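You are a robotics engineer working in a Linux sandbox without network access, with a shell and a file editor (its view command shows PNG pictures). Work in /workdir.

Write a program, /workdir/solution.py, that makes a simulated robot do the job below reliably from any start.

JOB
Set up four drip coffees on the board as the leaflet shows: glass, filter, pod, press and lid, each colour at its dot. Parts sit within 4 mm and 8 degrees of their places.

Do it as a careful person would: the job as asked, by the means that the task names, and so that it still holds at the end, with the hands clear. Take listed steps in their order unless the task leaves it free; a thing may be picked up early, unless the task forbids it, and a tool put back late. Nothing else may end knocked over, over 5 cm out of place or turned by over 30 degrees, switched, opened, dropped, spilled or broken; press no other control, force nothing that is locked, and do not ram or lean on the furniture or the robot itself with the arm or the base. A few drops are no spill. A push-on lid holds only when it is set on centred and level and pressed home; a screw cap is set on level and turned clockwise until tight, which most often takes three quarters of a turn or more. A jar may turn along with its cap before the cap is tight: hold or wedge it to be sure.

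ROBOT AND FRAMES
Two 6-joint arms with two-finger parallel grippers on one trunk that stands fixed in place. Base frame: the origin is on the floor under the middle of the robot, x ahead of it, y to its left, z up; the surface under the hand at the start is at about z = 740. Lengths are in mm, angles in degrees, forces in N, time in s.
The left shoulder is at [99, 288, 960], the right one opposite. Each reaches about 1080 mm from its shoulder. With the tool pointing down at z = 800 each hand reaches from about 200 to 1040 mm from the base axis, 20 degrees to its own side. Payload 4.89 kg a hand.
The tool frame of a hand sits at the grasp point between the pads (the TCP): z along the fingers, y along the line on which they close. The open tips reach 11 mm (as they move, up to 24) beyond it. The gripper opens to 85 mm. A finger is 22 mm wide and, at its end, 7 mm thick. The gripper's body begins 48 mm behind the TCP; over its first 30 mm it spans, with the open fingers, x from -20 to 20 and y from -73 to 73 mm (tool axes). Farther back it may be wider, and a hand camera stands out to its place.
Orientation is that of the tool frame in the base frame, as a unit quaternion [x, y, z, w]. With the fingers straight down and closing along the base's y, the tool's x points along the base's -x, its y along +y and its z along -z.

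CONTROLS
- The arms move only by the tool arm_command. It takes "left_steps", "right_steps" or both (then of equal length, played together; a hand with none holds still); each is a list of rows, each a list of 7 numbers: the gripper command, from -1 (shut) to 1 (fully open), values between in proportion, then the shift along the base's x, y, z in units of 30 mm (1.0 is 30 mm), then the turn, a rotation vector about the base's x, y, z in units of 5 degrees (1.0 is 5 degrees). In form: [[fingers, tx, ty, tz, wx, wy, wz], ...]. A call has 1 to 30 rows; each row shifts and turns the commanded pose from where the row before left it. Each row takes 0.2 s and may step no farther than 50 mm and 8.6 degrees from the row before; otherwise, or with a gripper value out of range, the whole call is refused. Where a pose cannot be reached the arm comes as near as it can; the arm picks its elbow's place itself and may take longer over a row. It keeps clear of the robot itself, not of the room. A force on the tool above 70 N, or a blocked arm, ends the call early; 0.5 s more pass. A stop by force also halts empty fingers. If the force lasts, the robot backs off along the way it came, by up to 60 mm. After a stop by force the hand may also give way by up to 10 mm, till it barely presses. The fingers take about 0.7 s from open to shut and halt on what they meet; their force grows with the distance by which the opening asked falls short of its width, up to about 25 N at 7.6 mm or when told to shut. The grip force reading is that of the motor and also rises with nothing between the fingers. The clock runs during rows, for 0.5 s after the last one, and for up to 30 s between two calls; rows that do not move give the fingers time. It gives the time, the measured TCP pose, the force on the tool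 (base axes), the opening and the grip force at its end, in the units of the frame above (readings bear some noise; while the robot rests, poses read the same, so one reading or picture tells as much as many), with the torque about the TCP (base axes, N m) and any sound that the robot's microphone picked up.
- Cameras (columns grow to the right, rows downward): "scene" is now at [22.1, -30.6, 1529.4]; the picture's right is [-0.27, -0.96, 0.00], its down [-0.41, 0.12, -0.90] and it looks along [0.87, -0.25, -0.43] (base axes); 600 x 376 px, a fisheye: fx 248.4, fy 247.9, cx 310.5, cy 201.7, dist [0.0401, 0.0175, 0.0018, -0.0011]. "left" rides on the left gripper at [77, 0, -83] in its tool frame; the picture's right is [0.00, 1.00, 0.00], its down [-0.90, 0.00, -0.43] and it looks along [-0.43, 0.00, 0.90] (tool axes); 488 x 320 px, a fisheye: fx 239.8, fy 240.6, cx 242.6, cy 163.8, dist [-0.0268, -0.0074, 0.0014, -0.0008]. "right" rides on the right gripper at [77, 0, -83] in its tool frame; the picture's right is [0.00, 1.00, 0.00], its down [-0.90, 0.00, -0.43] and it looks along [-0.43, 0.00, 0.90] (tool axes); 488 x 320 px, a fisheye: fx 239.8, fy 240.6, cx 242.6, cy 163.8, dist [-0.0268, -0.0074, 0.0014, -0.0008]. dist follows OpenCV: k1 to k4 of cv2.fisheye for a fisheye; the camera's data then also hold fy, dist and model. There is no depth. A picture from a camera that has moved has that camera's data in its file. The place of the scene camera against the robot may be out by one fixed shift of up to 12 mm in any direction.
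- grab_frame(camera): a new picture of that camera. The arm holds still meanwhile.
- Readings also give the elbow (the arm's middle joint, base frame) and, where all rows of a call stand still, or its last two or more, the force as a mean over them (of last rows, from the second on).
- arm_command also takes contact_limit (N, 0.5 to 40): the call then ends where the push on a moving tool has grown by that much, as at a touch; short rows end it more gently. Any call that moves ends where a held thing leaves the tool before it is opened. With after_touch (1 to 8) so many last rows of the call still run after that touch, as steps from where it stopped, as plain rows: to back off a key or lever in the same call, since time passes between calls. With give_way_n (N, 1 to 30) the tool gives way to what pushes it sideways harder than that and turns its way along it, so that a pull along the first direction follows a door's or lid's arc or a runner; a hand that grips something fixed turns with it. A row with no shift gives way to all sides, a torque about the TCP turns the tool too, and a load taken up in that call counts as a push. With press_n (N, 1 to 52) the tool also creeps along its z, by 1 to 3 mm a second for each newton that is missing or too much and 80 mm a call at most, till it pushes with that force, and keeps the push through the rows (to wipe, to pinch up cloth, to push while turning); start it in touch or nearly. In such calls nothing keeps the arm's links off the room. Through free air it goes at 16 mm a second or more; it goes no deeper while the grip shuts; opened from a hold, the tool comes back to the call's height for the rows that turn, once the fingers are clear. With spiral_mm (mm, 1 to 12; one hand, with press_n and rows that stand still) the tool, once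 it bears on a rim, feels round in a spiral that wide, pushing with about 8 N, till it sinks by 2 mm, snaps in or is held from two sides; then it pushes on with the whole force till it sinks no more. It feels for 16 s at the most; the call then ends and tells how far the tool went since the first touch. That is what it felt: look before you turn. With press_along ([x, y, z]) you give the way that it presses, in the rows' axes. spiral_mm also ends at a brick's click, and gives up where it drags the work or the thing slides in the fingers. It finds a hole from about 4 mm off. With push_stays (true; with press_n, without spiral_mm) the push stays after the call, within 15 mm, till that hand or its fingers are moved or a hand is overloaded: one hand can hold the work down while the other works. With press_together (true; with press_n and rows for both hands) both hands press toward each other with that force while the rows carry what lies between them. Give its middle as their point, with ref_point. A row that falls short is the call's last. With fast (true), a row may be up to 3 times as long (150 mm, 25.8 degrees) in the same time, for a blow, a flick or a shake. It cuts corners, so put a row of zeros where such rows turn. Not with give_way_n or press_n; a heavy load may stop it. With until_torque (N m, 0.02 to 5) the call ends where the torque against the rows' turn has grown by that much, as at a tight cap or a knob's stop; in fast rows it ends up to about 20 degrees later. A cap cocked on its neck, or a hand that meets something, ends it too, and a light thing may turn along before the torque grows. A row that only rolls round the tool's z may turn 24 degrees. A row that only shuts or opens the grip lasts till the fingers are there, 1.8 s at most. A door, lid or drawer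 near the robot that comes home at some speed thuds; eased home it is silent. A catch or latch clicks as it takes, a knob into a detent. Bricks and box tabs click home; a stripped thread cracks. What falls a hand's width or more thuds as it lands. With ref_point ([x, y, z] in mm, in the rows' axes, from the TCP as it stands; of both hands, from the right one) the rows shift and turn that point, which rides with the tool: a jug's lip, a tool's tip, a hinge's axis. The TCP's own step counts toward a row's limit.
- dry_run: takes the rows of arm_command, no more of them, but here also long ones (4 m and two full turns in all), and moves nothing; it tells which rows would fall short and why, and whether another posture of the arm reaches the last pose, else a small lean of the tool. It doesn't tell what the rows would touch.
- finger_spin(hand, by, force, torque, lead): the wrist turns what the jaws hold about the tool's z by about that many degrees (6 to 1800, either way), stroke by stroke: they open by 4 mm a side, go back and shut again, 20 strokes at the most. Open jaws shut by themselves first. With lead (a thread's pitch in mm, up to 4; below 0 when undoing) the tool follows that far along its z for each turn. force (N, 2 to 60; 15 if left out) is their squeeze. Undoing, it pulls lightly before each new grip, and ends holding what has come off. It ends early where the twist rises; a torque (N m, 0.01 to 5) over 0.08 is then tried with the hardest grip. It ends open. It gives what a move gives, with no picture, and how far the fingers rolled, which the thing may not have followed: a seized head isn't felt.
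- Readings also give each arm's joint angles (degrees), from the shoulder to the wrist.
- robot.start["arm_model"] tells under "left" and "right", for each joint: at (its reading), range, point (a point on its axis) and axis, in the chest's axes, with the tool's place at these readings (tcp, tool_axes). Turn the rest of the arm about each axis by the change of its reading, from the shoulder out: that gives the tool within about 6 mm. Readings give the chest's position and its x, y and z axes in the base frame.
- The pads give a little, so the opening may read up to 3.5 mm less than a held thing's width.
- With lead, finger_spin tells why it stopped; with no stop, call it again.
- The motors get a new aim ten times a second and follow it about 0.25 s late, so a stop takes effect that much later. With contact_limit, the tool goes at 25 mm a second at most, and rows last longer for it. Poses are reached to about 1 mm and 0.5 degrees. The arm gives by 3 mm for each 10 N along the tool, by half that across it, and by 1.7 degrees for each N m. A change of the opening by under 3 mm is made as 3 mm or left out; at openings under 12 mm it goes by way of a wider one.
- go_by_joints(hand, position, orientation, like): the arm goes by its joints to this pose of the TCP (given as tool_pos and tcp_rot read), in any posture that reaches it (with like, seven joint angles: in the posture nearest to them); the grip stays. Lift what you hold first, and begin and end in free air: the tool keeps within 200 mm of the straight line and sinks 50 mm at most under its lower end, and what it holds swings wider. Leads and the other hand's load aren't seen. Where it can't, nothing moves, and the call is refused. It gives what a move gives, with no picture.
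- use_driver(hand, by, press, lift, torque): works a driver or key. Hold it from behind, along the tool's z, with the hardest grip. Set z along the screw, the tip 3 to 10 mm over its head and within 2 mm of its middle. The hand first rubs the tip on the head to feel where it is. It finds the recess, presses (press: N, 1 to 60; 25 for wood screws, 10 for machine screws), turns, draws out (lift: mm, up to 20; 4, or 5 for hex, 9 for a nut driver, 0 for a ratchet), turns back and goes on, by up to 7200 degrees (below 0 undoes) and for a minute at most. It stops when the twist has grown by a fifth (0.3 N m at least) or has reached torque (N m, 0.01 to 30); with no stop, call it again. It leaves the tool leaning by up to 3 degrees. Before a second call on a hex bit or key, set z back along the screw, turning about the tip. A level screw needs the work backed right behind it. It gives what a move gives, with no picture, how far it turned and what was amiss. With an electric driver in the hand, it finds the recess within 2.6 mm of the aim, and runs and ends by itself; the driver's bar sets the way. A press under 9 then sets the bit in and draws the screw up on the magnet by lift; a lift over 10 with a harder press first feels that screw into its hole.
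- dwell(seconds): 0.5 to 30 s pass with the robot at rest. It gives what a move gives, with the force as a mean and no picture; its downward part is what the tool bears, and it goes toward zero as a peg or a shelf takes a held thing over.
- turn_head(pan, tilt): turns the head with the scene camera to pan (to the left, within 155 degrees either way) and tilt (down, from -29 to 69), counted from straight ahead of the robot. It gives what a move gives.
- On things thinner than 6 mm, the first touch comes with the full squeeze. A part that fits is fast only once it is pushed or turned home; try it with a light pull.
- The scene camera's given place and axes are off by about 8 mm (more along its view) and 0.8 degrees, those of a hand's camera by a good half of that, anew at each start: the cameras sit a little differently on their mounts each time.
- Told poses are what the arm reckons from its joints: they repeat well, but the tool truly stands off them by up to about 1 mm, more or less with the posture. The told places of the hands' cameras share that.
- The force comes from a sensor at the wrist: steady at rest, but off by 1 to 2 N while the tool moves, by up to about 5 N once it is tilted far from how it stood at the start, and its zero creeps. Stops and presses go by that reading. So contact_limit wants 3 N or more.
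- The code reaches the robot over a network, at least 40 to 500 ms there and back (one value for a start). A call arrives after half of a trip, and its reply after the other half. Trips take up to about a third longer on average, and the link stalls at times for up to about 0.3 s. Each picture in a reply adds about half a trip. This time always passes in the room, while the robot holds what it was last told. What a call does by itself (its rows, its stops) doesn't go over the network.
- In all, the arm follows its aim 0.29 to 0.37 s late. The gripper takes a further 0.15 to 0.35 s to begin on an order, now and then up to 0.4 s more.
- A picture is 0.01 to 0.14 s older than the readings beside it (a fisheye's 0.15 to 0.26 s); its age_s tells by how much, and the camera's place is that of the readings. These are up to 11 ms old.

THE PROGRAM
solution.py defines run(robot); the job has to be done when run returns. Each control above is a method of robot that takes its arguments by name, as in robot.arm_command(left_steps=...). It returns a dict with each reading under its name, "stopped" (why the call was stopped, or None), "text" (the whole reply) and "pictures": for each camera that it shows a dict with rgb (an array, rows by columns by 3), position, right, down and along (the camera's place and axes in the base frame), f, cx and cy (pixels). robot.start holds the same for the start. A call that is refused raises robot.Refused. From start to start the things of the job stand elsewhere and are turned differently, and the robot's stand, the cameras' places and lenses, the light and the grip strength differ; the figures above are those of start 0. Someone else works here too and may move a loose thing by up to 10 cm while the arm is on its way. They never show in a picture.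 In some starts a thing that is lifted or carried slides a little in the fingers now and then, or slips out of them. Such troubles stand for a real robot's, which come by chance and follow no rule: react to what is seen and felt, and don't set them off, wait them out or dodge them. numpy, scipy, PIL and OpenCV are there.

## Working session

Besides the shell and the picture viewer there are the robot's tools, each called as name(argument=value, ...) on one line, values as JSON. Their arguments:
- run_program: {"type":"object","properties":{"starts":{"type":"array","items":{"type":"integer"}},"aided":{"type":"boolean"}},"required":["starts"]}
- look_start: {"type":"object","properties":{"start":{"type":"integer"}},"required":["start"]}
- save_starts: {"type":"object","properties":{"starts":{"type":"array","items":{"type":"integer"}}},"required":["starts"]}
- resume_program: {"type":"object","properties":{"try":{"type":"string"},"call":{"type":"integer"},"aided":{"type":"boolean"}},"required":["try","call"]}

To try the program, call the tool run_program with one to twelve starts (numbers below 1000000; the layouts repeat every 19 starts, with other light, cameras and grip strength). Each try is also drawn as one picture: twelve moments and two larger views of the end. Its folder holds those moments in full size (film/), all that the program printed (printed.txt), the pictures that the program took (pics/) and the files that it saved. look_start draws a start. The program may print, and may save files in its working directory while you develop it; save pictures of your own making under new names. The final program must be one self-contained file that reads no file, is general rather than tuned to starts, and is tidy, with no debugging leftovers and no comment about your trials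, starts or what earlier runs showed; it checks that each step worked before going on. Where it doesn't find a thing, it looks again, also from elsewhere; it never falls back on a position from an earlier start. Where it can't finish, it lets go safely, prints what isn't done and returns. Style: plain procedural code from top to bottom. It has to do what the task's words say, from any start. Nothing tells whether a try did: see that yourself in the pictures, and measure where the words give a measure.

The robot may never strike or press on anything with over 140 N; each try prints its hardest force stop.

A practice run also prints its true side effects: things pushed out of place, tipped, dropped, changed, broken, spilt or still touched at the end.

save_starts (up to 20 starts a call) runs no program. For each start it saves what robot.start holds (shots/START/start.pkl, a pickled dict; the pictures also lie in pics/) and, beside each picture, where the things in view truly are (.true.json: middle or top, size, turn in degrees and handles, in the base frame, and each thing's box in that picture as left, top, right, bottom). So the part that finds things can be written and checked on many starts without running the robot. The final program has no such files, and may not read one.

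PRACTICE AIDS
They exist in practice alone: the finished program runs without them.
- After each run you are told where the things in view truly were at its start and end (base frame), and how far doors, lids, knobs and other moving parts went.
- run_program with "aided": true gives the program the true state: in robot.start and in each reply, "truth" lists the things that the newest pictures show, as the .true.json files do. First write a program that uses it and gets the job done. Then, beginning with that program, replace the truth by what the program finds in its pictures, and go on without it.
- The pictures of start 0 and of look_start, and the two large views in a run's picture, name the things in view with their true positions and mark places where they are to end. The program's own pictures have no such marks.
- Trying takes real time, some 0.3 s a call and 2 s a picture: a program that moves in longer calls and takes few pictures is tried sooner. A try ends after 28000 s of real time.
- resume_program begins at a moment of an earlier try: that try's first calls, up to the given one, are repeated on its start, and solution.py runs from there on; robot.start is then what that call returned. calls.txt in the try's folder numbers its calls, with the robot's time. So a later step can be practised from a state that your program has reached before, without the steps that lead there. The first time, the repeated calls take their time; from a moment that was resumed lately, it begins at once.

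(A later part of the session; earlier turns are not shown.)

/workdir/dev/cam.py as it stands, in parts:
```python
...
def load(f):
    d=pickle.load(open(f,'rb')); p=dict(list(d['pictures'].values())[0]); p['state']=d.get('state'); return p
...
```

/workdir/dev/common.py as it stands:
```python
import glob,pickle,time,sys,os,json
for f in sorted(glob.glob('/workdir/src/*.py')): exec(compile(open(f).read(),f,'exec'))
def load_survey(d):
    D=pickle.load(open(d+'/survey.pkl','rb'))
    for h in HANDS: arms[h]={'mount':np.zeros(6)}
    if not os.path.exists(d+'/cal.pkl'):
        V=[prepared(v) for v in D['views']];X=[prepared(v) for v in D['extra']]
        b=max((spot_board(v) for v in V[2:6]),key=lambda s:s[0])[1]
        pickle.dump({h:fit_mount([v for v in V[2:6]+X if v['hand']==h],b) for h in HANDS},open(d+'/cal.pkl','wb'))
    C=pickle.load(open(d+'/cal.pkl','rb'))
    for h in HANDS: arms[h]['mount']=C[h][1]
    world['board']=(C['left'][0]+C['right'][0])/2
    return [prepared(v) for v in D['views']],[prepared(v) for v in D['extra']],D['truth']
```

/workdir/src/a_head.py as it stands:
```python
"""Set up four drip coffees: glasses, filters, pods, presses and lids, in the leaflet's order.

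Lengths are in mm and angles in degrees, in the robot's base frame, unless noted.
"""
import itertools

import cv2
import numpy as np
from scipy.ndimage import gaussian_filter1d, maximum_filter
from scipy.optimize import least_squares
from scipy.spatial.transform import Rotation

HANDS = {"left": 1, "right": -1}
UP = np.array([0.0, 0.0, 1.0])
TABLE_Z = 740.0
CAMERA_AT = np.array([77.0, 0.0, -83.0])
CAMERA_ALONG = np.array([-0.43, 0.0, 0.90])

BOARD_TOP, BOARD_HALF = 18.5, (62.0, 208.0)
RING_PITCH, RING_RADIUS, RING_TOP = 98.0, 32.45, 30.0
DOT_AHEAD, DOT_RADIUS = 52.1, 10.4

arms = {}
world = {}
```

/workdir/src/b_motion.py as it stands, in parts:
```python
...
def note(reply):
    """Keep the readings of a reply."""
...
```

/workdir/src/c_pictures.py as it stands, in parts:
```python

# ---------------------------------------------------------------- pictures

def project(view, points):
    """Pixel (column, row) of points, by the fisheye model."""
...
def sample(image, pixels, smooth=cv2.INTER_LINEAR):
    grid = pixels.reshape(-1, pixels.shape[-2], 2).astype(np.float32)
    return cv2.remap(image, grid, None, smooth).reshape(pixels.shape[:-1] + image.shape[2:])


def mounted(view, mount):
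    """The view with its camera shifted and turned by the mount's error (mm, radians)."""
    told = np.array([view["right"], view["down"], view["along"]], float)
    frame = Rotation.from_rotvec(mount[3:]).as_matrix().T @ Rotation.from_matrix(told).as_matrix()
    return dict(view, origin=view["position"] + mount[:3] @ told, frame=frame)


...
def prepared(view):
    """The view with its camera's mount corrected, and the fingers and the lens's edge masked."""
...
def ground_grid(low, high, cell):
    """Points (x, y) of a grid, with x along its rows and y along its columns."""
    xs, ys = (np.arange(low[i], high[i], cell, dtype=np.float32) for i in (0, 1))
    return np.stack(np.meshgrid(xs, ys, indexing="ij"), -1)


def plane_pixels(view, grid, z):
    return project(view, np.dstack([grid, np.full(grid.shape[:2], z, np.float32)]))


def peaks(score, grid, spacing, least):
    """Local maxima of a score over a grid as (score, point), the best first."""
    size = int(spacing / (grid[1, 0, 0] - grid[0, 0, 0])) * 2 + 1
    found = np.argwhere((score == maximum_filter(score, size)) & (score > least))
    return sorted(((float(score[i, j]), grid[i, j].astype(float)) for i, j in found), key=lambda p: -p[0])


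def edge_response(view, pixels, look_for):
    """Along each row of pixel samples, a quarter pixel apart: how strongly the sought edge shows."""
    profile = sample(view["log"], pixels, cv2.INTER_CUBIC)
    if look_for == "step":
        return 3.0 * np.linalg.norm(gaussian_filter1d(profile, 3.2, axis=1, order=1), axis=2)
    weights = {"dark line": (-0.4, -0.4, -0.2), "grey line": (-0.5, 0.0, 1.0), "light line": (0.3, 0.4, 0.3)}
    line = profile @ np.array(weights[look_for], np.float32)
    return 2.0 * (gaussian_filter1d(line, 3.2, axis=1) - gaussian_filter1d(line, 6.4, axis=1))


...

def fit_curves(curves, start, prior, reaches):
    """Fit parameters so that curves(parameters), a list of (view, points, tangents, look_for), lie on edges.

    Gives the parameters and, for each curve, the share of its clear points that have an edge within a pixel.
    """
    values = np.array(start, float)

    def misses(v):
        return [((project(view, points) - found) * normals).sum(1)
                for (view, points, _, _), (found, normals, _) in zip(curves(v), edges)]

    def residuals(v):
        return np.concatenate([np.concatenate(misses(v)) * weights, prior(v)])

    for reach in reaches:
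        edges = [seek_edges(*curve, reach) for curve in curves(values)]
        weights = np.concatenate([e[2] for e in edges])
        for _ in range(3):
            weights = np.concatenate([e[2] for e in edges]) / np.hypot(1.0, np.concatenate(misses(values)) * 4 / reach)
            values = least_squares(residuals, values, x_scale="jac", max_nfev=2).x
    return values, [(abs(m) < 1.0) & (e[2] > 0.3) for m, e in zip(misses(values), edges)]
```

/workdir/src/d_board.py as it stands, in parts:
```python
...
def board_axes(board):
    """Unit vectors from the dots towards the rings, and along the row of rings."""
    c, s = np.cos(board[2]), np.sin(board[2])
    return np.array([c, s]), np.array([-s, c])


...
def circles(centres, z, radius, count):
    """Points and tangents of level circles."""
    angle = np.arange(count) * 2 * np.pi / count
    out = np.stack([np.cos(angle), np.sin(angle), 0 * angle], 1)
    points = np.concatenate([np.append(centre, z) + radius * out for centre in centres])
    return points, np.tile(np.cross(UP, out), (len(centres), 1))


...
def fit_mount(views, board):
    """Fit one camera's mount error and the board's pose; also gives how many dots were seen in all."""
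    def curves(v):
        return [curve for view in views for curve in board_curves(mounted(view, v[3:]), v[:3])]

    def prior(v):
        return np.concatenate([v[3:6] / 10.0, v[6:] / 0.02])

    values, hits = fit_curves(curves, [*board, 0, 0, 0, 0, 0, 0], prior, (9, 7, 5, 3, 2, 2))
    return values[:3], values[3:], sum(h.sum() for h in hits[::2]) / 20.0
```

View /workdir/view/a.png

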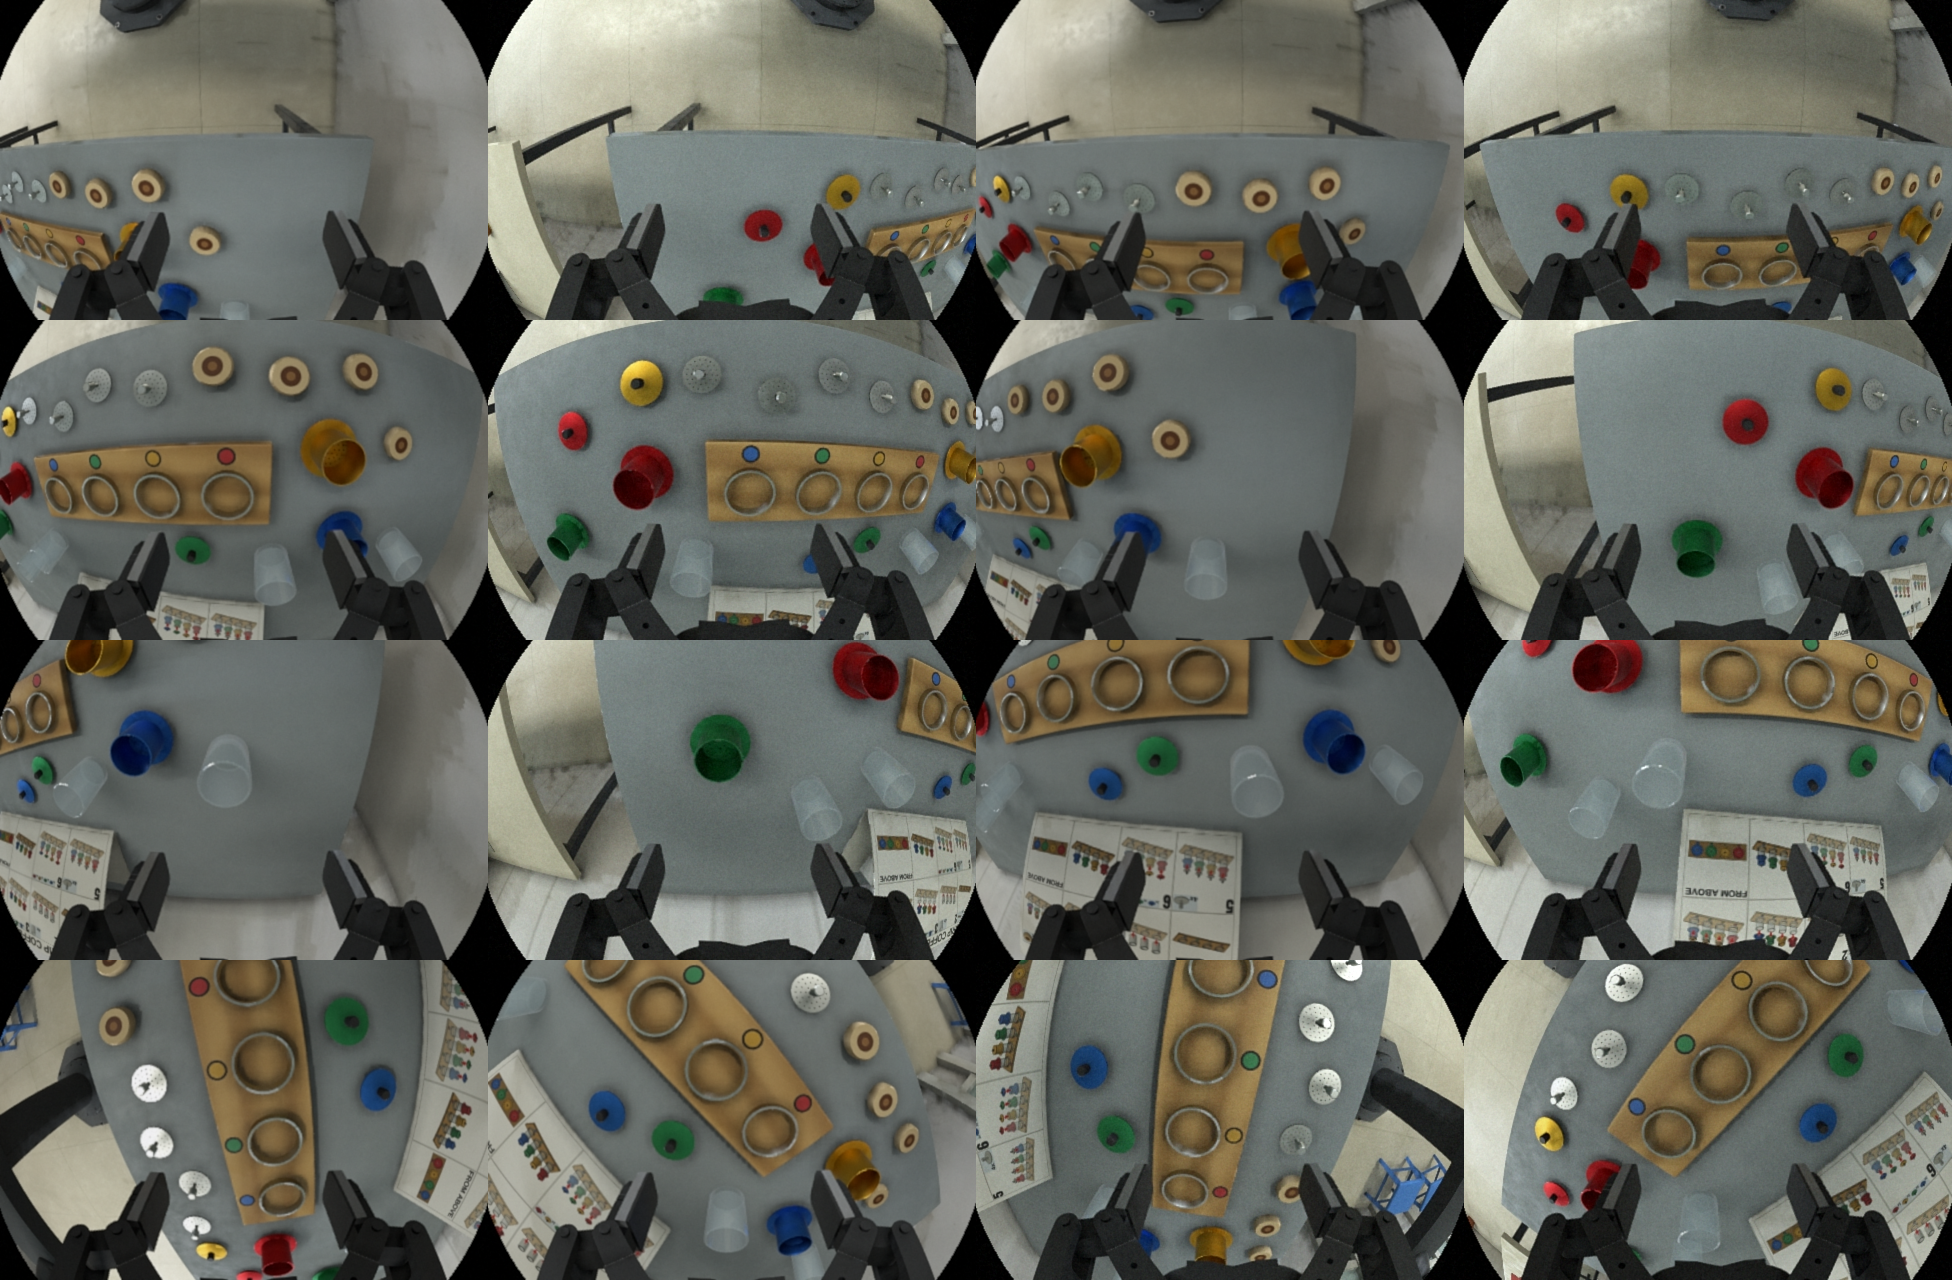

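```bash
cd /workdir; cat > src/e_parts.py <<'E'


# ---------------------------------------------------------------- finding the parts

# Each part is round. An outline lists (radius, height, which points of that circle, what edge shows there).
OUTLINES = {
    "glass": [(28.3, 85.0, "all", "light line"), (27.0, 0.0, "near", "step")]
             + [(27.0 + z * 0.027, z, "sides", "step") for z in (10.0, 20.0, 30.0, 40.0, 50.0, 60.0, 70.0)],
    "filter": [(41.0, 7.0, "all", "step"), (28.0, 62.0, "far", "step"), (26.7, 62.0, "near", "step")]
              + [(28.0, z, "sides", "step") for z in (30.0, 40.0, 50.0)],
    "pod": [(12.5, 18.0, "all", "step"), (24.3, 3.0, "near", "step"), (24.0, 16.0, "far", "step")],
    "press": [(24.5, 3.0, "all", "step"), (6.0, 33.0, "sides", "step"), (6.0, 26.0, "sides", "step")],
    "lid": [(30.0, 7.0, "all", "step"), (7.5, 28.0, "far", "step"), (7.5, 20.0, "sides", "step")],
}
# The upright cylinder (radius, top) that hides what lies behind it, and the part's overall radius and height.
CORES = {"glass": (0.0, 0.0), "filter": (28.0, 62.0), "pod": (0.0, 0.0), "press": (7.0, 33.0), "lid": (8.5, 29.0)}
SIZES = {"glass": (30.0, 85.0), "filter": (41.0, 62.0), "pod": (24.5, 18.0), "press": (24.5, 33.0), "lid": (30.0, 29.0)}
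HUES = {"red": 355.0, "yellow": 42.0, "green": 140.0, "blue": 218.0}


def bearings(radius, which, distance, spacing):
    """Angles (radians) of a circle's points, counted from the direction of the camera."""
    if which == "sides":
        angle = np.arccos(np.minimum(radius / distance, 1.0))
        return [angle, -angle]
    count = 2 * max(int(np.pi * radius / spacing), 4)
    angles = (np.arange(count) + 0.5) * 2 * np.pi / count - np.pi
    return [a for a in angles if which == "all" or (which == "near") == (abs(a) < np.pi / 2)]


def in_sight(kind, radius, height, angle, distance, eye_height):
    """Whether the part's own core leaves this point of its outline in sight."""
    core, top = CORES[kind]
    if height >= top or radius <= core:
        return np.ones(np.shape(distance), bool)
    x, y = radius * np.cos(angle), radius * np.sin(angle)
    dx, dy = distance - x, -y
    share = np.clip(-(x * dx + y * dy) / (dx * dx + dy * dy + 1e-6), 0.0, (top - height) / max(eye_height - height, 1.0))
    return np.hypot(x + share * dx, y + share * dy) > core + 1.0


def edge_field(view, grid, z):
    """On the plane z: the edges' direction (doubled angle) with a strength up to 1, and where the view is clear."""
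    pixels = plane_pixels(view, grid, z)
    image = cv2.GaussianBlur(sample(view["log"], pixels), (0, 0), 0.9)
    gx, gy = (cv2.Sobel(image, -1, *order, ksize=3, scale=0.125) for order in ((0, 1), (1, 0)))
    add = np.ones(3, np.float32)
    xx, yy, xy = (gx * gx) @ add, (gy * gy) @ add, (gx * gy) @ add
    clear = (sample(view["clear"], pixels) > 0.99).astype(np.float32)
    scale = clear / (xx + yy + 0.0002)
    return np.dstack([(xx - yy) * scale, 2 * xy * scale, clear])


def outline_votes(view, kinds, grid, foot):
    """For each kind and grid point: the summed fit of the edges to its outline, and the share in sight."""
    cell, fields, votes = grid[1, 0, 0] - grid[0, 0, 0], {}, {}
    towards = view["origin"][:2].astype(np.float32) - grid
    distance = np.hypot(towards[..., 0], towards[..., 1]) + np.float32(1e-3)
    heading = np.arctan2(towards[..., 1], towards[..., 0])
    rows, columns = np.indices(distance.shape, np.float32)
    for kind in kinds:
        fit, seen, count = np.zeros_like(distance), np.zeros_like(distance), 0
        for radius, height, which, _ in OUTLINES[kind]:
            if height not in fields:
                fields[height] = edge_field(view, grid, foot + height)
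            for angle in bearings(radius, which, distance, 8.0):
                c, s = np.cos(heading + np.float32(angle)), np.sin(heading + np.float32(angle))
                span = np.float32(radius / cell)
                field = cv2.remap(fields[height], columns + span * s, rows + span * c, cv2.INTER_LINEAR)
                sight = in_sight(kind, radius, height, np.float32(angle), distance, view["origin"][2] - foot)
                fit += sight * (field[..., 0] * (c * c - s * s) + field[..., 1] * 2 * c * s)
                seen += sight * field[..., 2]
                count += 1
        votes[kind] = fit / count, seen / count
    return votes


def outline_scores(views, kinds, low, high, foot=TABLE_Z):
    """How well a part of each kind would match the views at each point of a grid; near views count most."""
    cell, border = 2.0, 44.0
    grid = ground_grid(np.subtract(low, border), np.add(high, border), cell)
    sums = {kind: np.zeros((2,) + grid.shape[:2], np.float32) for kind in kinds}
    for view in views:
        first = np.maximum((view["origin"][:2] - 420.0 - grid[0, 0]) / cell, 0).astype(int)
        last = np.maximum((view["origin"][:2] + 420.0 - grid[0, 0]) / cell, 0).astype(int)
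        window = np.s_[first[0]:last[0], first[1]:last[1]]
        if min(grid[window].shape[:2]) < 30:
            continue
        slant = np.linalg.norm(grid[window] - view["origin"][:2], axis=2) / (view["origin"][2] - foot)
        for kind, vote in outline_votes(view, kinds, grid[window], foot).items():
            sums[kind][(slice(None),) + window] += np.array(vote) / (1 + slant ** 2) ** 1.5
    return grid, {kind: fit / (seen + 0.15) for kind, (fit, seen) in sums.items()}


def colour_at(views, points):
    """Median hue (degrees), saturation and brightness of the points in the views, or None if none is in sight."""
    colours = []
    for view in sorted(views, key=lambda v: np.linalg.norm(v["origin"] - points[0])):
        pixels = project(view, points)
        if len(colours) < 3 * len(points):
            colours += list(sample(view["rgb"], pixels)[sample(view["clear"], pixels) > 0.99])
    if not colours:
        return None
    return cv2.cvtColor(np.float32([[np.median(colours, 0)]]), cv2.COLOR_RGB2HSV)[0, 0]


def hue_name(hue):
    return min(HUES, key=lambda name: abs((hue - HUES[name] + 180) % 360 - 180))


def part_colour(views, kind, place, foot=TABLE_Z):
    """The part's colour name ("plain" for kinds that have none), or None if its colours don't fit the kind."""
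    radius, height = {"glass": (15, 45), "filter": (22, 45), "pod": (18, 18), "press": (16, 3), "lid": (20, 10)}[kind]
    body = colour_at(views, circles([place], foot + height, radius, 16)[0])
    if body is None:
        return None
    if kind in ("filter", "lid"):
        return hue_name(body[0]) if body[1] > 0.42 else None
    if kind == "pod":
        label = colour_at(views, circles([place], foot + height, 9.0, 16)[0])
        return "plain" if label is not None and label[2] < 0.75 * body[2] and hue_name(body[0]) == "yellow" else None
    return "plain" if body[1] < 0.3 else None


def candidates(views, kinds, low, high, least):
    """Likely parts standing on the table between the corners low and high, the best first."""
    grid, scores = outline_scores(views, kinds, low, high)
    found = []
    for kind in kinds:
        for score, place in peaks(scores[kind], grid, 20.0, least)[:20]:
            colour = part_colour(views, kind, place)
            if colour and (place >= low).all() and (place <= high).all():
                found.append({"kind": kind, "colour": colour, "place": place, "score": score})
    return sorted(found, key=lambda part: -part["score"])
E
cat > dev/t_det.py <<'E'
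exec(open('/workdir/dev/common.py').read())
NM={'coffee glass':'glass','drip filter':'filter','coffee pod':'pod','filter press':'press','filter lid':'lid'}
for d in sys.argv[1:]:
    V,X,T=load_survey(d); t=time.time()
    C=candidates(V,list(OUTLINES),(380,-750),(1150,750),0.12)
    print(d,'%.1fs'%(time.time()-t))
    for k in OUTLINES:
        tr=np.array([x['centre'][:2] for x in T if NM[x['name']]==k])
        print('  ',k,' '.join('%.2f%s%s'%(c['score'],c['colour'][0] if c['colour']!='plain' else '',('*%.0f'%e if (e:=np.linalg.norm(tr-c['place'],axis=1).min())<8 else '(%d,%d)'%tuple(c['place']))) for c in [c for c in C if c['kind']==k][:7]))
E
(python3 dev/t_det.py runs/006_start95 runs/006_start96 > /tmp/a.txt & python3 dev/t_det.py runs/006_start97 runs/006_start98 > /tmp/b.txt; wait; cat /tmp/a.txt /tmp/b.txt)
```

```text
runs/006_start95 15.5s
   glass 0.55*2 0.55*2 0.52*1 0.51*3 0.49(572,192) 0.39(576,-688) 0.39(844,486)
   filter 0.86g*1 0.86r*1 0.84b(748,442) 0.81y*1 0.41y(756,16) 0.40y(760,198) 0.39y(756,102)
   pod 0.89*1 0.86*2 0.84*2 0.83(578,196) 0.75(708,-308)
   press 0.63(614,-160) 0.60*1 0.59(568,306) 0.55*0 0.53*3
   lid 0.89r*1 0.89b(862,-18) 0.88y*1 0.87g*1 0.64y(750,2) 0.58y(760,198) 0.55y(756,100)
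runs/006_start96 15.0s
   glass 0.70*2 0.68*2 0.60*3 0.57*3 0.48(644,140) 0.44(646,220) 0.41(722,404)
   filter 0.86r*1 0.85b(884,324) 0.85y*0 0.82g*2 0.42y(808,150) 0.40y(810,-144) 0.34y(814,62)
   pod 0.88(638,134) 0.87*1 0.87*0 0.87*1 0.73(656,-288)
   press 0.61(650,-210) 0.60*1 0.59*1 0.43*2 0.41(548,-608)
   lid 0.90y*1 0.88r*1 0.85g*1 0.81b(956,-12) 0.62y(812,148) 0.62y(806,50) 0.56y(800,-44)
runs/006_start97 15.7s
   glass 0.69*1 0.69*2 0.68*2 0.64*1 0.55(570,492) 0.47(498,232) 0.43(526,-162)
   filter 0.88b(698,442) 0.87r*1 0.86g*1 0.82y*1 0.41y(708,20) 0.37y(708,104) 0.36y(708,198)
   pod 0.86*2 0.83*2 0.83*2 0.82(490,240) 0.71(592,-252)
   press 0.62*1 0.57*0 0.56*2 0.49(530,-162)
   lid 0.90y*1 0.88g*2 0.88r*1 0.84b(854,-54) 0.59y(702,4) 0.58y(706,102) 0.57y(710,200)
runs/006_start98 14.7s
   glass 0.62*2 0.61(504,154) 0.60*3 0.55*4 0.52*5 0.48(528,-206) 0.41(506,286)
   filter 0.88y*1 0.87r*2 0.86b(646,328) 0.79g*1 0.61r(532,-504) 0.37y(708,-242)
   pod 0.85*1 0.84*1 0.84*2 0.81(560,58) 0.72(576,-392)
   press 0.64(514,298) 0.61(508,144) 0.56*2 0.55(562,60) 0.52(540,-294) 0.51*1 0.50*3
   lid 0.89b(886,-252) 0.88y*2 0.86g*1 0.84r*1 0.58y(712,-246) 0.57g(708,-622) 0.54y(700,-146)
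```

```bash
cd /workdir; cat > dev/prof.py <<'E'
exec(open('/workdir/dev/common.py').read())
NM={'coffee glass':'glass','drip filter':'filter','coffee pod':'pod','filter press':'press','filter lid':'lid'}
def profile(v,xy,z,r,sect,foot=740):
    t=v['origin'][:2]-xy; d=np.linalg.norm(t); h=np.arctan2(t[1],t[0])
    if sect=='sides':
        if d<r*1.3: return None
        a=np.arccos(r/d); A=np.array([a,-a]*5); Z=z+np.repeat(np.arange(-4,5,2),2)
    else:
        A=np.radians(np.linspace(*sect,12)); A=np.r_[A,-A]; Z=z+0*A
    R=r+np.arange(-8,8.01,0.25)
    P=np.stack([xy[0]+R*np.cos(h+A)[:,None],xy[1]+R*np.sin(h+A)[:,None],foot+Z[:,None]+0*R],-1)
    px=project(v,P); ok=(sample(v['clear'],px)>.99).all(1)
    if ok.mean()<.9: return None
    p=sample(v['log'],px,cv2.INTER_CUBIC)[ok].mean(0); return p-p[-4:].mean(0)
def plot(ps,title,r,sc):
    im=np.full((200,260,3),255,np.uint8)
    for k in range(-8,9,2): cv2.line(im,(130+k*16,0),(130+k*16,200),(225,)*3); cv2.putText(im,'%g'%(r+k),(122+k*16,196),0,.3,(0,0,0))
    if ps:
        for p in ps[:40]: cv2.polylines(im,[np.c_[2+np.arange(65)*4,110-p.mean(1)*sc].astype(np.int32)],0,(200,200,200))
        m=np.median(ps,0)
        for c,col in enumerate([(0,0,255),(0,160,0),(255,0,0)]): cv2.polylines(im,[np.c_[2+np.arange(65)*4,110-m[:,c]*sc].astype(np.int32)],0,col,2)
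    cv2.putText(im,title+' n=%d'%len(ps),(3,12),0,.4,(0,0,0)); return im
if __name__=='__main__':
    F=[('glass',85,28,(0,50)),('glass',85,28,(60,120)),('glass',85,28,(130,180)),('glass',60,28,'sides'),('glass',35,28,'sides'),('glass',15,28,'sides'),('glass',0,27,(0,60)),('glass',10,25,(0,60)),('glass',10,25,(130,180)),
       ('press',3,24,(0,50)),('press',3,24,(60,120)),('press',3,24,(125,150))]
    PS=[[] for f in F];PC=[[] for f in F]
    for d in glob.glob('runs/006_*'):
        V,X,T=load_survey(d)
        for t in T:
            xy=np.array(t['centre'][:2])
            for v in V:
                if np.linalg.norm(v['origin'][:2]-xy)<220:
                    for f,ps in zip(F,PS):
                        if f[0]==NM[t['name']] and (p:=profile(v,xy,*f[1:])) is not None: ps.append(p)
    arms['left']['mount']=np.array([-1.08,-1.48,.86,*np.radians([-0.15,0.73,-0.03])])
    for k,xy in(('glass',(882,275)),('press',(607,85))):
        for n in('above','at'):
            d=pickle.load(open(f'runs/005_start0/{k}_{n}.pkl','rb')); note(d['state']); a=arms['left']
            v=prepared(dict(d['pictures']['left'],hand='left',tool=a['at'],axes=a['axes'],opening=a['opening']))
            for f,ps in zip(F,PC):
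                if f[0]==k and (p:=profile(v,np.array(xy),*f[1:])) is not None: ps.append(p)
    o=[plot(ps,str(f),f[2],500) for P in(PS,PC) for f,ps in zip(F,P)]
    cv2.imwrite('view/a.png',np.vstack([np.hstack(o[i:i+6]) for i in range(0,24,6)]))
E
python3 dev/prof.py
```

```text
(no output)
```

View /workdir/view/a.png

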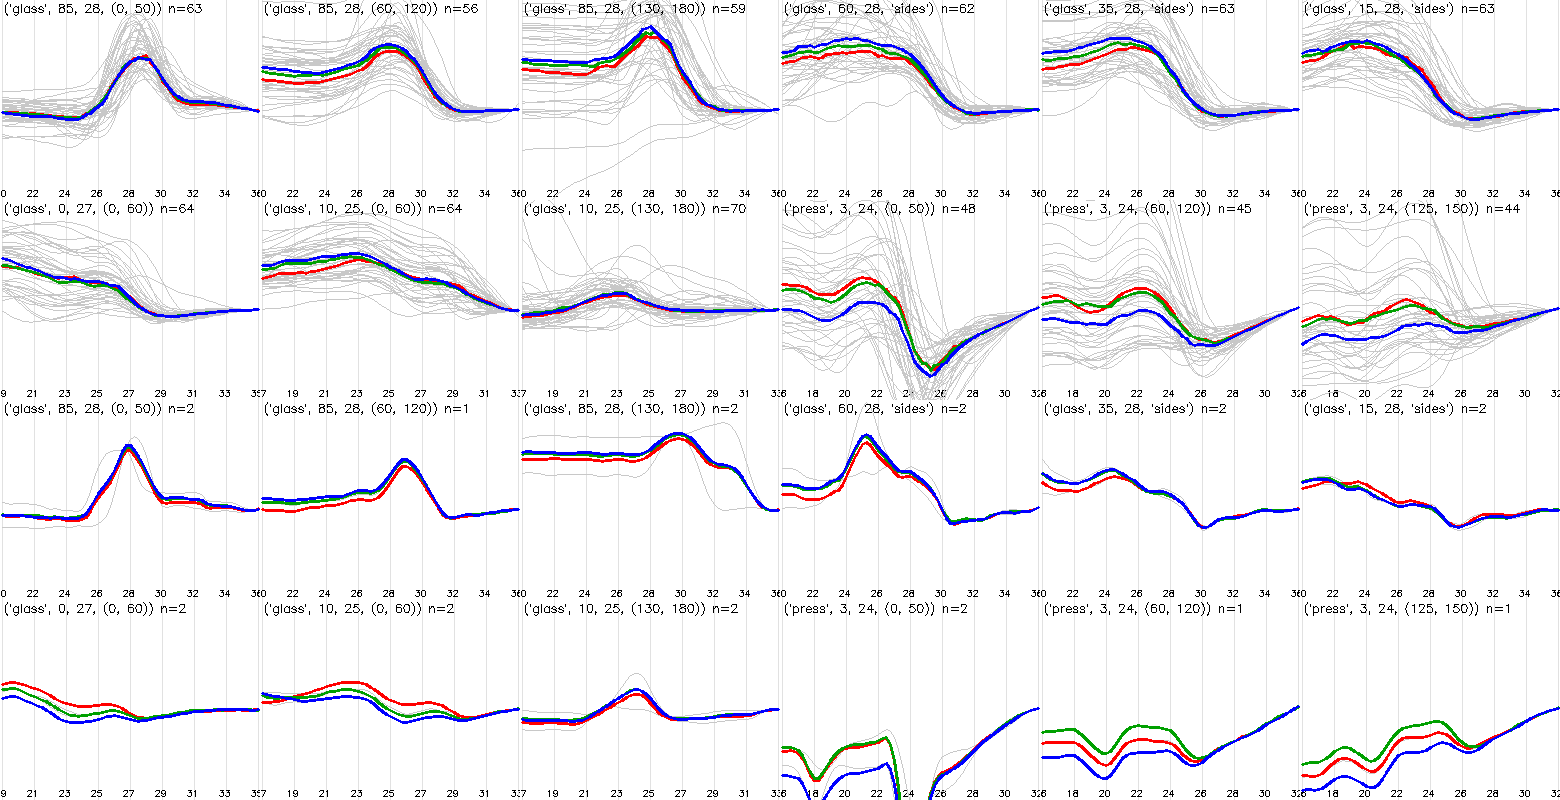

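```bash
cd /workdir; df -h . | tail -1; python3 - <<'E'
s=open('src/c_pictures.py').read()
i=s.index('def edge_response'); j=s.index('def fit_curves')
s=s[:i]+'''def edge_response(profiles, look_for):
    """How strongly the sought edge shows along colour profiles that run outwards, a quarter pixel a sample."""
    if look_for == "step":
        return 3.0 * np.linalg.norm(gaussian_filter1d(profiles, 3.2, axis=1, order=1), axis=2)
    if look_for == "fall":
        return -12.0 * gaussian_filter1d(profiles.mean(2), 4.0, axis=1, order=1)
    line = profiles @ np.float32(LINE_COLOURS[look_for])
    return 2.0 * (gaussian_filter1d(line, 3.6, axis=1) - gaussian_filter1d(line, 8.0, axis=1))


def seek_edges(view, points, tangents, look_for, reach):
    """Search across the projected curve; gives the pixels found, their normals and their weights."""
    pixels = project(view, points)
    along = project(view, points + 0.5 * tangents) - project(view, points - 0.5 * tangents)
    along /= np.linalg.norm(along, axis=1)[:, None] + 1e-9
    normals = np.stack([-along[:, 1], along[:, 0]], 1)
    offsets = np.arange(-reach - 5.0, reach + 5.01, 0.25)
    across = pixels[:, None] + offsets[None, :, None] * normals[:, None]
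    profiles = np.mean([sample(view["log"], across + side * along[:, None], cv2.INTER_CUBIC) for side in (-1, 0, 1)], 0)
    response = edge_response(profiles, look_for)
    crest = (response >= np.roll(response, 1, 1)) & (response > np.roll(response, -1, 1)) & (abs(offsets) <= reach)
    liking = np.where(crest, response / (abs(response) + 0.1) * np.exp(-0.5 * (offsets / reach) ** 2), 0.0)
    index, best = np.arange(len(pixels)), np.clip(liking.argmax(1), 1, len(offsets) - 2)
    before, top, after = (response[index, best + i] for i in (-1, 0, 1))
    fine = np.clip(0.5 * (before - after) / np.minimum(before - 2 * top + after, -1e-9), -1, 1)
    found = pixels + (offsets[best] + 0.25 * fine)[:, None] * normals
    strength = np.maximum(top, 0.0) * (liking.max(1) > 0) * is_clear(view, found) * is_clear(view, pixels)
    return found, normals, strength / (strength + 0.02)


def fit_curves(curves, start, prior, reaches):
    """Fit parameters so that curves(parameters), a list of (view, points, tangents, look_for), lie on edges.

    Gives the parameters, the number of points that then lie on an edge, and the number in sight.
    """
    def misses(v):
        pixels = np.concatenate([project(view, points) for view, points, _, _ in curves(v)])
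        return ((pixels - found) * normals).sum(1)

    def residuals(v):
        return np.concatenate([misses(v) * weights, prior(v)])

    values = np.array(start, float)
    for reach in reaches:
        found, normals, strength = map(np.concatenate, zip(*[seek_edges(*curve, reach) for curve in curves(values)]))
        for _ in range(3):
            weights = strength / np.hypot(1.0, misses(values) * 3.0 / reach)
            base = residuals(values)
            slopes = np.stack([(residuals(values + step) - base) / 1e-3 for step in np.eye(len(values)) * 1e-3], 1)
            values = values - np.linalg.lstsq(slopes, base, rcond=None)[0]
    in_view = sum(is_clear(view, project(view, points)).sum() for view, points, _, _ in curves(values))
    return values, int(((abs(misses(values)) < 1.2) & (strength > 0.35)).sum()), int(in_view)
'''
s=s.replace('''def mounted(view, mount):''','''def is_clear(view, pixels):
    return sample(view["clear"], pixels) > 0.99


def mounted(view, mount):''')
s=s.replace('''pictures

def project''','''pictures

LINE_COLOURS = {"dark line": (-0.4, -0.4, -0.2), "grey line": (-0.5, 0.0, 1.0), "light line": (0.3, 0.4, 0.3)}


def project''')
s=s.replace('''    told = np.array([view["right"], view["down"], view["along"]], float)
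    frame = Rotation.from_rotvec(mount[3:]).as_matrix().T @ Rotation.from_matrix(told).as_matrix()
''','''    told = np.array([view["right"], view["down"], view["along"]], float)
    frame = Rotation.from_rotvec(mount[3:]).as_matrix().T @ told
''')
open('src/c_pictures.py','w').write(s)
s=open('src/a_head.py').read().replace('from scipy.optimize import least_squares\n','')
s=s.replace('''arms = {}''','''STEPS = ("glass", "filter", "pod", "press", "lid")
HUES = {"red": 355.0, "yellow": 42.0, "green": 140.0, "blue": 218.0}

# Each part is round. Its body is a pile of cylinders (radius, top), measured from its foot.
BODIES = {
    "glass": [(30.0, 85.0)],
    "filter": [(41.0, 8.0), (28.0, 62.0)],
    "pod": [(24.5, 18.0)],
    "press": [(24.5, 3.0), (6.0, 33.0)],
    "lid": [(30.0, 10.0), (7.5, 29.0)],
}
# Its outline lists (radius, height, which points of that circle, what kind of edge shows there).
OUTLINES = {
    "glass": [(28.7, 85.0, "all", "light line"), (27.3, 0.0, "near", "fall")]
             + [(27.5 + 0.03 * z, z, "sides", "fall") for z in (10.0, 20.0, 30.0, 40.0, 50.0, 60.0)],
    "filter": [(41.0, 7.0, "all", "step"), (28.0, 62.0, "far", "step"), (26.7, 62.0, "near", "step")]
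              + [(28.0, z, "sides", "step") for z in (30.0, 40.0, 50.0)],
    "pod": [(12.5, 18.0, "all", "step"), (24.3, 3.0, "near", "step"), (24.0, 16.0, "far", "step")],
    "press": [(24.3, 3.0, "near", "fall"), (24.5, 3.0, "far", "step"), (6.0, 27.0, "sides", "step")],
    "lid": [(30.0, 7.0, "all", "step"), (7.5, 28.0, "far", "step"), (7.5, 20.0, "sides", "step")],
}
# Heights above the table: where its foot first meets the part below, and where it comes to rest.
ENTRIES = {"glass": 30.0, "filter": 103.0, "pod": 159.0, "press": 159.0, "lid": 159.0}
SEATS = {"glass": 18.0, "filter": 97.0, "pod": 105.0, "press": 123.0, "lid": 153.0}
# How it is held: the height and width there, how far from the fingertips that lies, the openings
# to come with and to let go with, and the most that the hand may lean.
GRIPS = {
    "glass": dict(height=69.0, width=59.2, inset=15.0, come=82.0, leave=74.0, lean=36),
    "filter": dict(height=47.0, width=55.8, inset=15.0, come=78.0, leave=70.0, lean=36),
    "pod": dict(height=11.0, width=48.3, inset=5.0, come=68.0, leave=60.0, lean=24),
    "press": dict(height=26.5, width=11.9, inset=6.5, come=36.0, leave=20.0, lean=18),
    "lid": dict(height=22.5, width=15.0, inset=6.0, come=38.0, leave=30.0, lean=30),
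}

arms = {}''')
open('src/a_head.py','w').write(s)
s=open('src/d_board.py').read()
s=s.replace('''    values, hits = fit_curves(curves, [*board, 0, 0, 0, 0, 0, 0], prior, (9, 7, 5, 3, 2, 2))
    return values[:3], values[3:], sum(h.sum() for h in hits[::2]) / 20.0
''','''    values, hits, in_view = fit_curves(curves, [*board, 0, 0, 0, 0, 0, 0], prior, (9, 7, 5, 3, 2, 2))
    return values[:3], values[3:], hits / max(in_view, 200)
''').replace("also gives how many dots were seen in all","also gives the share of the outline that matched")
s=s.replace('(sample(view["clear"], pixels) > 0.99)','is_clear(view, pixels)')
open('src/d_board.py','w').write(s)

s=open('src/e_parts.py').read()
i=s.index('# Each part is round'); j=s.index('def bearings')
s=s[:i]+s[j:]
s=s.replace('''    core, top = CORES[kind]
    if height >= top or radius <= core:''','''    core, top = BODIES[kind][-1]
    if radius <= core + 1.0:''').replace("core + 1.0\n\n\ndef edge_field","core + 1.5\n\n\ndef edge_field")
i=s.index('def edge_field'); j=s.index('def outline_scores')
s=s[:i]+'''def edge_field(view, grid, z, look_for):
    """The sought edges on the plane z, as terms (constant, cosine, sine) of their direction, and where it is clear."""
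    def slope(image, dx, dy):
        return cv2.Sobel(image, -1, dy, dx, ksize=3, scale=0.125 * (dx + dy))

    pixels = plane_pixels(view, grid, z)
    image = cv2.GaussianBlur(sample(view["log"], pixels), (0, 0), 0.8)
    if look_for == "step":
        gx, gy, add = slope(image, 1, 0), slope(image, 0, 1), np.ones(3, np.float32)
        xx, yy, xy = (gx * gx) @ add, (gy * gy) @ add, (gx * gy) @ add
        terms = np.dstack([0 * xx, xx - yy, 2 * xy]) / (xx + yy + 2e-4)[..., None]
    else:
        grey = image @ np.float32(LINE_COLOURS["light line"])
        gx, gy = slope(grey, 1, 0), slope(grey, 0, 1)
        if look_for == "fall":
            terms = np.dstack([0 * gx, -gx, -gy]) / np.sqrt(gx * gx + gy * gy + 1e-4)[..., None]
        else:
            xx, yy, xy = slope(grey, 2, 0), slope(grey, 0, 2), slope(grey, 1, 1)
            size = np.sqrt(xx * xx + yy * yy + 2 * xy * xy + 0.5 * (gx * gx + gy * gy) + 1e-4)
            terms = -np.dstack([(xx + yy) / 2, (xx - yy) / 2, xy]) / size[..., None]
    return np.dstack([terms, np.ones_like(terms[..., 0])]) * is_clear(view, pixels)[..., None]


def outline_votes(view, kinds, grid, foot):
    """For each kind and grid point: the summed fit of the edges to its outline, and the share in sight."""
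    cell, votes = grid[1, 0, 0] - grid[0, 0, 0], {}
    towards = view["origin"][:2].astype(np.float32) - grid
    distance = np.hypot(towards[..., 0], towards[..., 1]) + np.float32(1e-3)
    heading = np.arctan2(towards[..., 1], towards[..., 0])
    rows, columns = np.indices(distance.shape, np.float32)
    for kind in kinds:
        fit, seen, count = np.zeros_like(distance), np.zeros_like(distance), 0
        for radius, height, which, look_for in OUTLINES[kind]:
            field, span = edge_field(view, grid, foot + height, look_for), np.float32(radius / cell)
            for angle in np.float32(bearings(radius, which, distance, 9.0)):
                c, s = np.cos(heading + angle), np.sin(heading + angle)
                terms = cv2.remap(field, columns + span * s, rows + span * c, cv2.INTER_LINEAR)
                if look_for != "fall":
                    c, s = c * c - s * s, 2 * c * s
                sight = in_sight(kind, radius, height, angle, distance, float(view["origin"][2] - foot))
                fit += sight * (terms[..., 0] + terms[..., 1] * c + terms[..., 2] * s)
                seen += sight * terms[..., 3]
                count += 1
        votes[kind] = fit / count, seen / count
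    return votes


'''+s[j:]
s=s.replace('[sample(view["clear"], pixels) > 0.99]','[is_clear(view, pixels)]')
s=s.replace('''        return "plain" if label is not None and label[2] < 0.75 * body[2] and hue_name(body[0]) == "yellow" else None''',
'''        beige = hue_name(body[0]) == "yellow" and 0.12 < body[1] < 0.58
        return "plain" if beige and label is not None and label[2] < 0.75 * body[2] else None''')
i=s.index('def candidates')
s=s[:i]+'''def on_board(place, margin):
    return (abs(np.array(board_axes(world["board"])) @ (place - world["board"][:2])) < np.add(BOARD_HALF, margin)).all()


def standing_parts(views, kinds, low, high):
    """The parts that stand on the table between the corners low and high; plainer kinds yield to clearer ones."""
    least = {"filter": 0.55, "lid": 0.55, "pod": 0.55, "press": 0.3, "glass": 0.22}
    grid, scores = outline_scores(views, kinds, low, high)
    parts = []
    for kind in (k for k in least if k in kinds):
        for score, place in peaks(scores[kind], grid, 20.0, least[kind])[:30]:
            free = all(np.linalg.norm(place - p["place"]) > BODIES[kind][0][0] + BODIES[p["kind"]][0][0] - 8.0
                       for p in parts)
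            if free and (place >= low).all() and (place <= high).all() and not on_board(place, 15.0):
                colour = part_colour(views, kind, place)
                if colour:
                    parts.append({"kind": kind, "colour": colour, "place": place, "score": score})
    return parts


def outline_template(view, kind, foot, axis):
    """The part's outline as this view sees it: a list of (offsets from the foot, tangents, look_for)."""
    eye = view["origin"] - foot
    towards = eye - (eye @ axis) * axis
    distance = np.linalg.norm(towards) + 1e-6
    template = []
    for radius, height, which, look_for in OUTLINES[kind]:
        if which == "sides" and distance < 1.3 * radius:
            continue
        rises = (-4.0, -2.0, 0.0, 2.0, 4.0) if which == "sides" else (0.0,)
        spots = np.array([(angle, height + rise) for angle in bearings(radius, which, distance, 2.0) for rise in rises
                          if in_sight(kind, radius, height + rise, angle, distance, eye @ axis)])
        if len(spots):
            out = (np.outer(np.cos(spots[:, 0]), towards) + np.outer(np.sin(spots[:, 0]), np.cross(axis, towards)))
            out /= distance
            template.append((radius * out + np.outer(spots[:, 1], axis), np.cross(axis, out), look_for))
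    return template


def fit_part(view, kind, foot, axis, spread, reaches, frame=np.eye(3)):
    """Fit a part's foot and axis to a view; gives them and the share of the outline that matched.

    spread tells how far it may be off: shifts along and turns about the columns of frame (0 holds one fixed).
    """
    spread = np.array(spread, float)
    free = np.eye(6)[spread > 0] * spread
    pivot = GRIPS[kind]["height"] * axis
    template = outline_template(view, kind, foot, axis)

    def placed(v):
        change = v @ free
        turn = Rotation.from_rotvec(frame @ change[3:], degrees=True).as_matrix()
        return foot + frame @ change[:3] + pivot - turn @ pivot, turn

    def curves(v):
        at, turn = placed(v)
        return [(view, at + offsets @ turn.T, tangents @ turn.T, look_for) for offsets, tangents, look_for in template]

    values, hits, in_view = fit_curves(curves, np.zeros(len(free)), lambda v: 2.0 * v, reaches)
    at, turn = placed(values)
    return at, turn @ axis, hits / max(in_view, 30)


def part_blocks(kind, foot, axis=UP):
    """Corners of convex blocks that enclose a part."""
    side = np.cross(axis, [0.6, 0.8, 0.0])
    side /= np.linalg.norm(side)
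    rim = circles([(0.0, 0.0)], 0.0, 1.02, 20)[0] @ np.array([side, np.cross(axis, side), axis])
    return [np.concatenate([foot + radius * rim + z * axis for z in (0.0, top)]) for radius, top in BODIES[kind]]


def find_leaflet(views):
    """Points along the edge of the white leaflet's foot, which stands behind the board."""
    cell, middle = 8.0, world["board"][:2]
    grid = ground_grid(middle + (70.0, -400.0), middle + (460.0, 400.0), cell)
    total, count = np.zeros(grid.shape[:2]), np.zeros(grid.shape[:2])
    for view in views:
        table = colour_at([view], circles([middle], TABLE_Z, 230.0, 60)[0][np.r_[8:23, 38:53]])
        pixels = plane_pixels(view, grid, TABLE_Z + 5.0)
        near = is_clear(view, pixels) & (np.linalg.norm(grid - view["origin"][:2], axis=2) < 500.0)
        if table is not None:
            total += near * (sample(view["rgb"], pixels).min(2) > 1.15 * table[2])
            count += near
    paper = cv2.morphologyEx(np.uint8(total > 0.5 * count), cv2.MORPH_CLOSE, np.ones((5, 5), np.uint8))
    paper = cv2.morphologyEx(paper, cv2.MORPH_OPEN, np.ones((5, 20), np.uint8))
    return np.array([grid[paper[:, j].argmax(), j] for j in range(0, paper.shape[1], 2) if paper[:, j].any()])
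'''
open('src/e_parts.py','w').write(s)
E
cat > dev/t_det.py <<'E'
exec(open('/workdir/dev/common.py').read())
NM={'coffee glass':'glass','drip filter':'filter','coffee pod':'pod','filter press':'press','filter lid':'lid'}
for d in sys.argv[1:]:
    V,X,T=load_survey(d); t=time.time()
    C=standing_parts(V,STEPS,(380,-750),(1150,750))
    L=find_leaflet(V)-world['board'][:2]
    print(d,'%.1fs'%(time.time()-t),'leaflet',[(int(a),int(b)) for a,b in L[::5]])
    out=''
    for k in STEPS:
        tr=np.array([x['centre'][:2] for x in T if NM[x['name']]==k])
        out+=' |'+k+' '+' '.join('%.2f%s%s'%(c['score'],c['colour'][0] if c['colour']!='plain' else '',('*%.0f'%e if (e:=np.linalg.norm(tr-c['place'],axis=1).min())<8 else '(%d,%d)'%tuple(c['place']) if n>3 else '')) for n,c in enumerate([c for c in C if c['kind']==k][:5]))
    print(out)
    pickle.dump((C,L+world['board'][:2],world['board']),open(d+'/parts.pkl','wb'))
E
export OMP_NUM_THREADS=1; (python3 dev/t_det.py runs/006_start9? > /tmp/a.txt & python3 dev/t_det.py runs/006_start10? > /tmp/b.txt; wait; cat /tmp/a.txt /tmp/b.txt)
```

```text
/dev/vda        252G  1.6G   80G   2% /
runs/006_start95 15.0s leaflet [(406, -288), (261, -208), (261, -128), (398, -48), (398, 31), (398, 111)]
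 |glass 0.58*1 0.55*0 0.50*1 0.43*1 0.38(576,-682) |filter 0.86g*1 0.85r*1 0.84b 0.81y*1 |pod 0.88*1 0.87*3 0.84*2 0.83 |press 0.62*0 0.50*1 0.49 0.46*1 0.45(380,570) |lid 0.89r*1 0.89b 0.88y*1 0.87g*1
runs/006_start96 13.4s leaflet [(373, -223), (245, -143), (245, -63), (245, 16), (253, 96), (373, 176)]
 |glass 0.72*0 0.64*1 0.61*1 0.38 0.32(392,522) |filter 0.86r*1 0.85b 0.84y*0 0.82g*2 |pod 0.88 0.87*0 0.87*1 0.87*1 |press 0.66 0.64*2 0.51*3 0.50*2 0.39(698,-60) |lid 0.90y*1 0.88r*1 0.85g*1 0.81b
runs/006_start97 15.9s leaflet [(278, -112), (270, -32), (270, 47), (270, 127), (270, 207)]
 |glass 0.72*1 0.68*1 0.41 0.38 0.35(382,420) |filter 0.87b 0.86r*1 0.86g*1 0.82y*1 |pod 0.85*2 0.84*2 0.84*2 0.83 |press 0.64*1 0.63*0 0.58*0 0.51 0.48(384,482) |lid 0.90y*1 0.88g*2 0.88r*1 0.83b
runs/006_start98 16.4s leaflet [(413, -191), (269, -111), (269, -31), (269, 48), (349, 128), (349, 208)]
 |glass 0.64*0 0.39 0.36 0.33 0.32(1026,598) |filter 0.87y*1 0.87r*2 0.85b 0.78g*1 0.61r(528,-502) |pod 0.85*1 0.84*1 0.83 0.83*2 |press 0.56 0.54 0.54*1 0.53*2 0.45(396,-506) |lid 0.89b 0.88y*2 0.86g*1
runs/006_start99 16.5s leaflet [(437, -304), (262, -224), (262, -144), (254, -64), (254, 15), (254, 95)]
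 |glass 0.65*1 0.58*0 0.41 0.34 0.31(522,-720) |filter 0.88g*2 0.87b 0.87r*0 0.82y*1 0.62r(542,-502) |pod 0.86*1 0.85*1 0.85*1 0.84 |press 0.69 0.65*1 0.52 0.49 0.45*2 |lid 0.88b 0.88g*1 0.86y*1
runs/006_start100 16.1s leaflet [(389, -192), (269, -112), (269, -32), (269, 47), (269, 127), (277, 207)]
 |glass 0.69*1 0.66*1 0.65*0 0.58*2 0.37(1004,602) |filter 0.88y*0 0.86r*1 0.86b 0.78g*1 0.68r(484,-494) |pod 0.88*0 0.86*1 0.83*0 0.83 |press 0.64*2 0.62 0.55*0 0.54 0.48(384,526) |lid 0.90b 0.89g*1 0.86y*1
runs/006_start101 14.0s leaflet [(429, -255), (229, -175), (229, -95), (229, -15), (229, 64), (229, 144)]
 |glass 0.78*1 0.67*1 0.47*1 0.43 0.38(384,64) |filter 0.85y*1 0.85r*1 0.84b 0.83g*1 |pod 0.86*1 0.85*1 0.85*1 0.83 |press 0.61 0.59*1 0.57*1 0.53*0 0.52(398,-480) |lid 0.90r*1 0.89b 0.87g*1 0.86y*0
runs/006_start102 15.3s leaflet [(438, -256), (238, -176), (238, -96), (246, -16), (254, 63), (262, 143)]
 |glass 0.39 0.34 0.33 0.32 0.31(542,320) |filter 0.87y*0 0.85r*1 0.85g*1 0.84b 0.64r(486,-428) |pod 0.86*1 0.86*1 0.84*2 0.82 |press 0.75 0.70*2 0.65*0 0.55 0.52*1 |lid 0.88b 0.88g*2 0.86y*1
runs/006_start103 16.3s leaflet [(278, -160), (270, -80), (262, 0), (254, 79), (254, 159), (254, 239)]
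 |glass 0.56*1 0.53*1 0.42 0.39 0.35(380,408) |filter 0.87g*0 0.87r*1 0.86b 0.85y*1 0.60r(508,-412) |pod 0.87 0.86*1 0.85*1 0.83*1 |press 0.61*1 0.58*1 0.57 0.52 0.51(400,-502) |lid 0.89b 0.88g*1 0.87y*0
runs/006_start104 14.9s leaflet [(390, -239), (254, -159), (254, -79), (246, 0), (238, 80), (238, 160)]
 |glass 0.68*0 0.65*1 0.60*1 0.37 0.34(398,240) |filter 0.85r*2 0.85y*1 0.84b 0.81g*1 |pod 0.88*0 0.86 0.86*1 0.86*2 |press 0.62*1 0.58*2 0.52 0.43 0.42(402,-490) |lid 0.91y*2 0.87r*1 0.87b 0.86g*2
```

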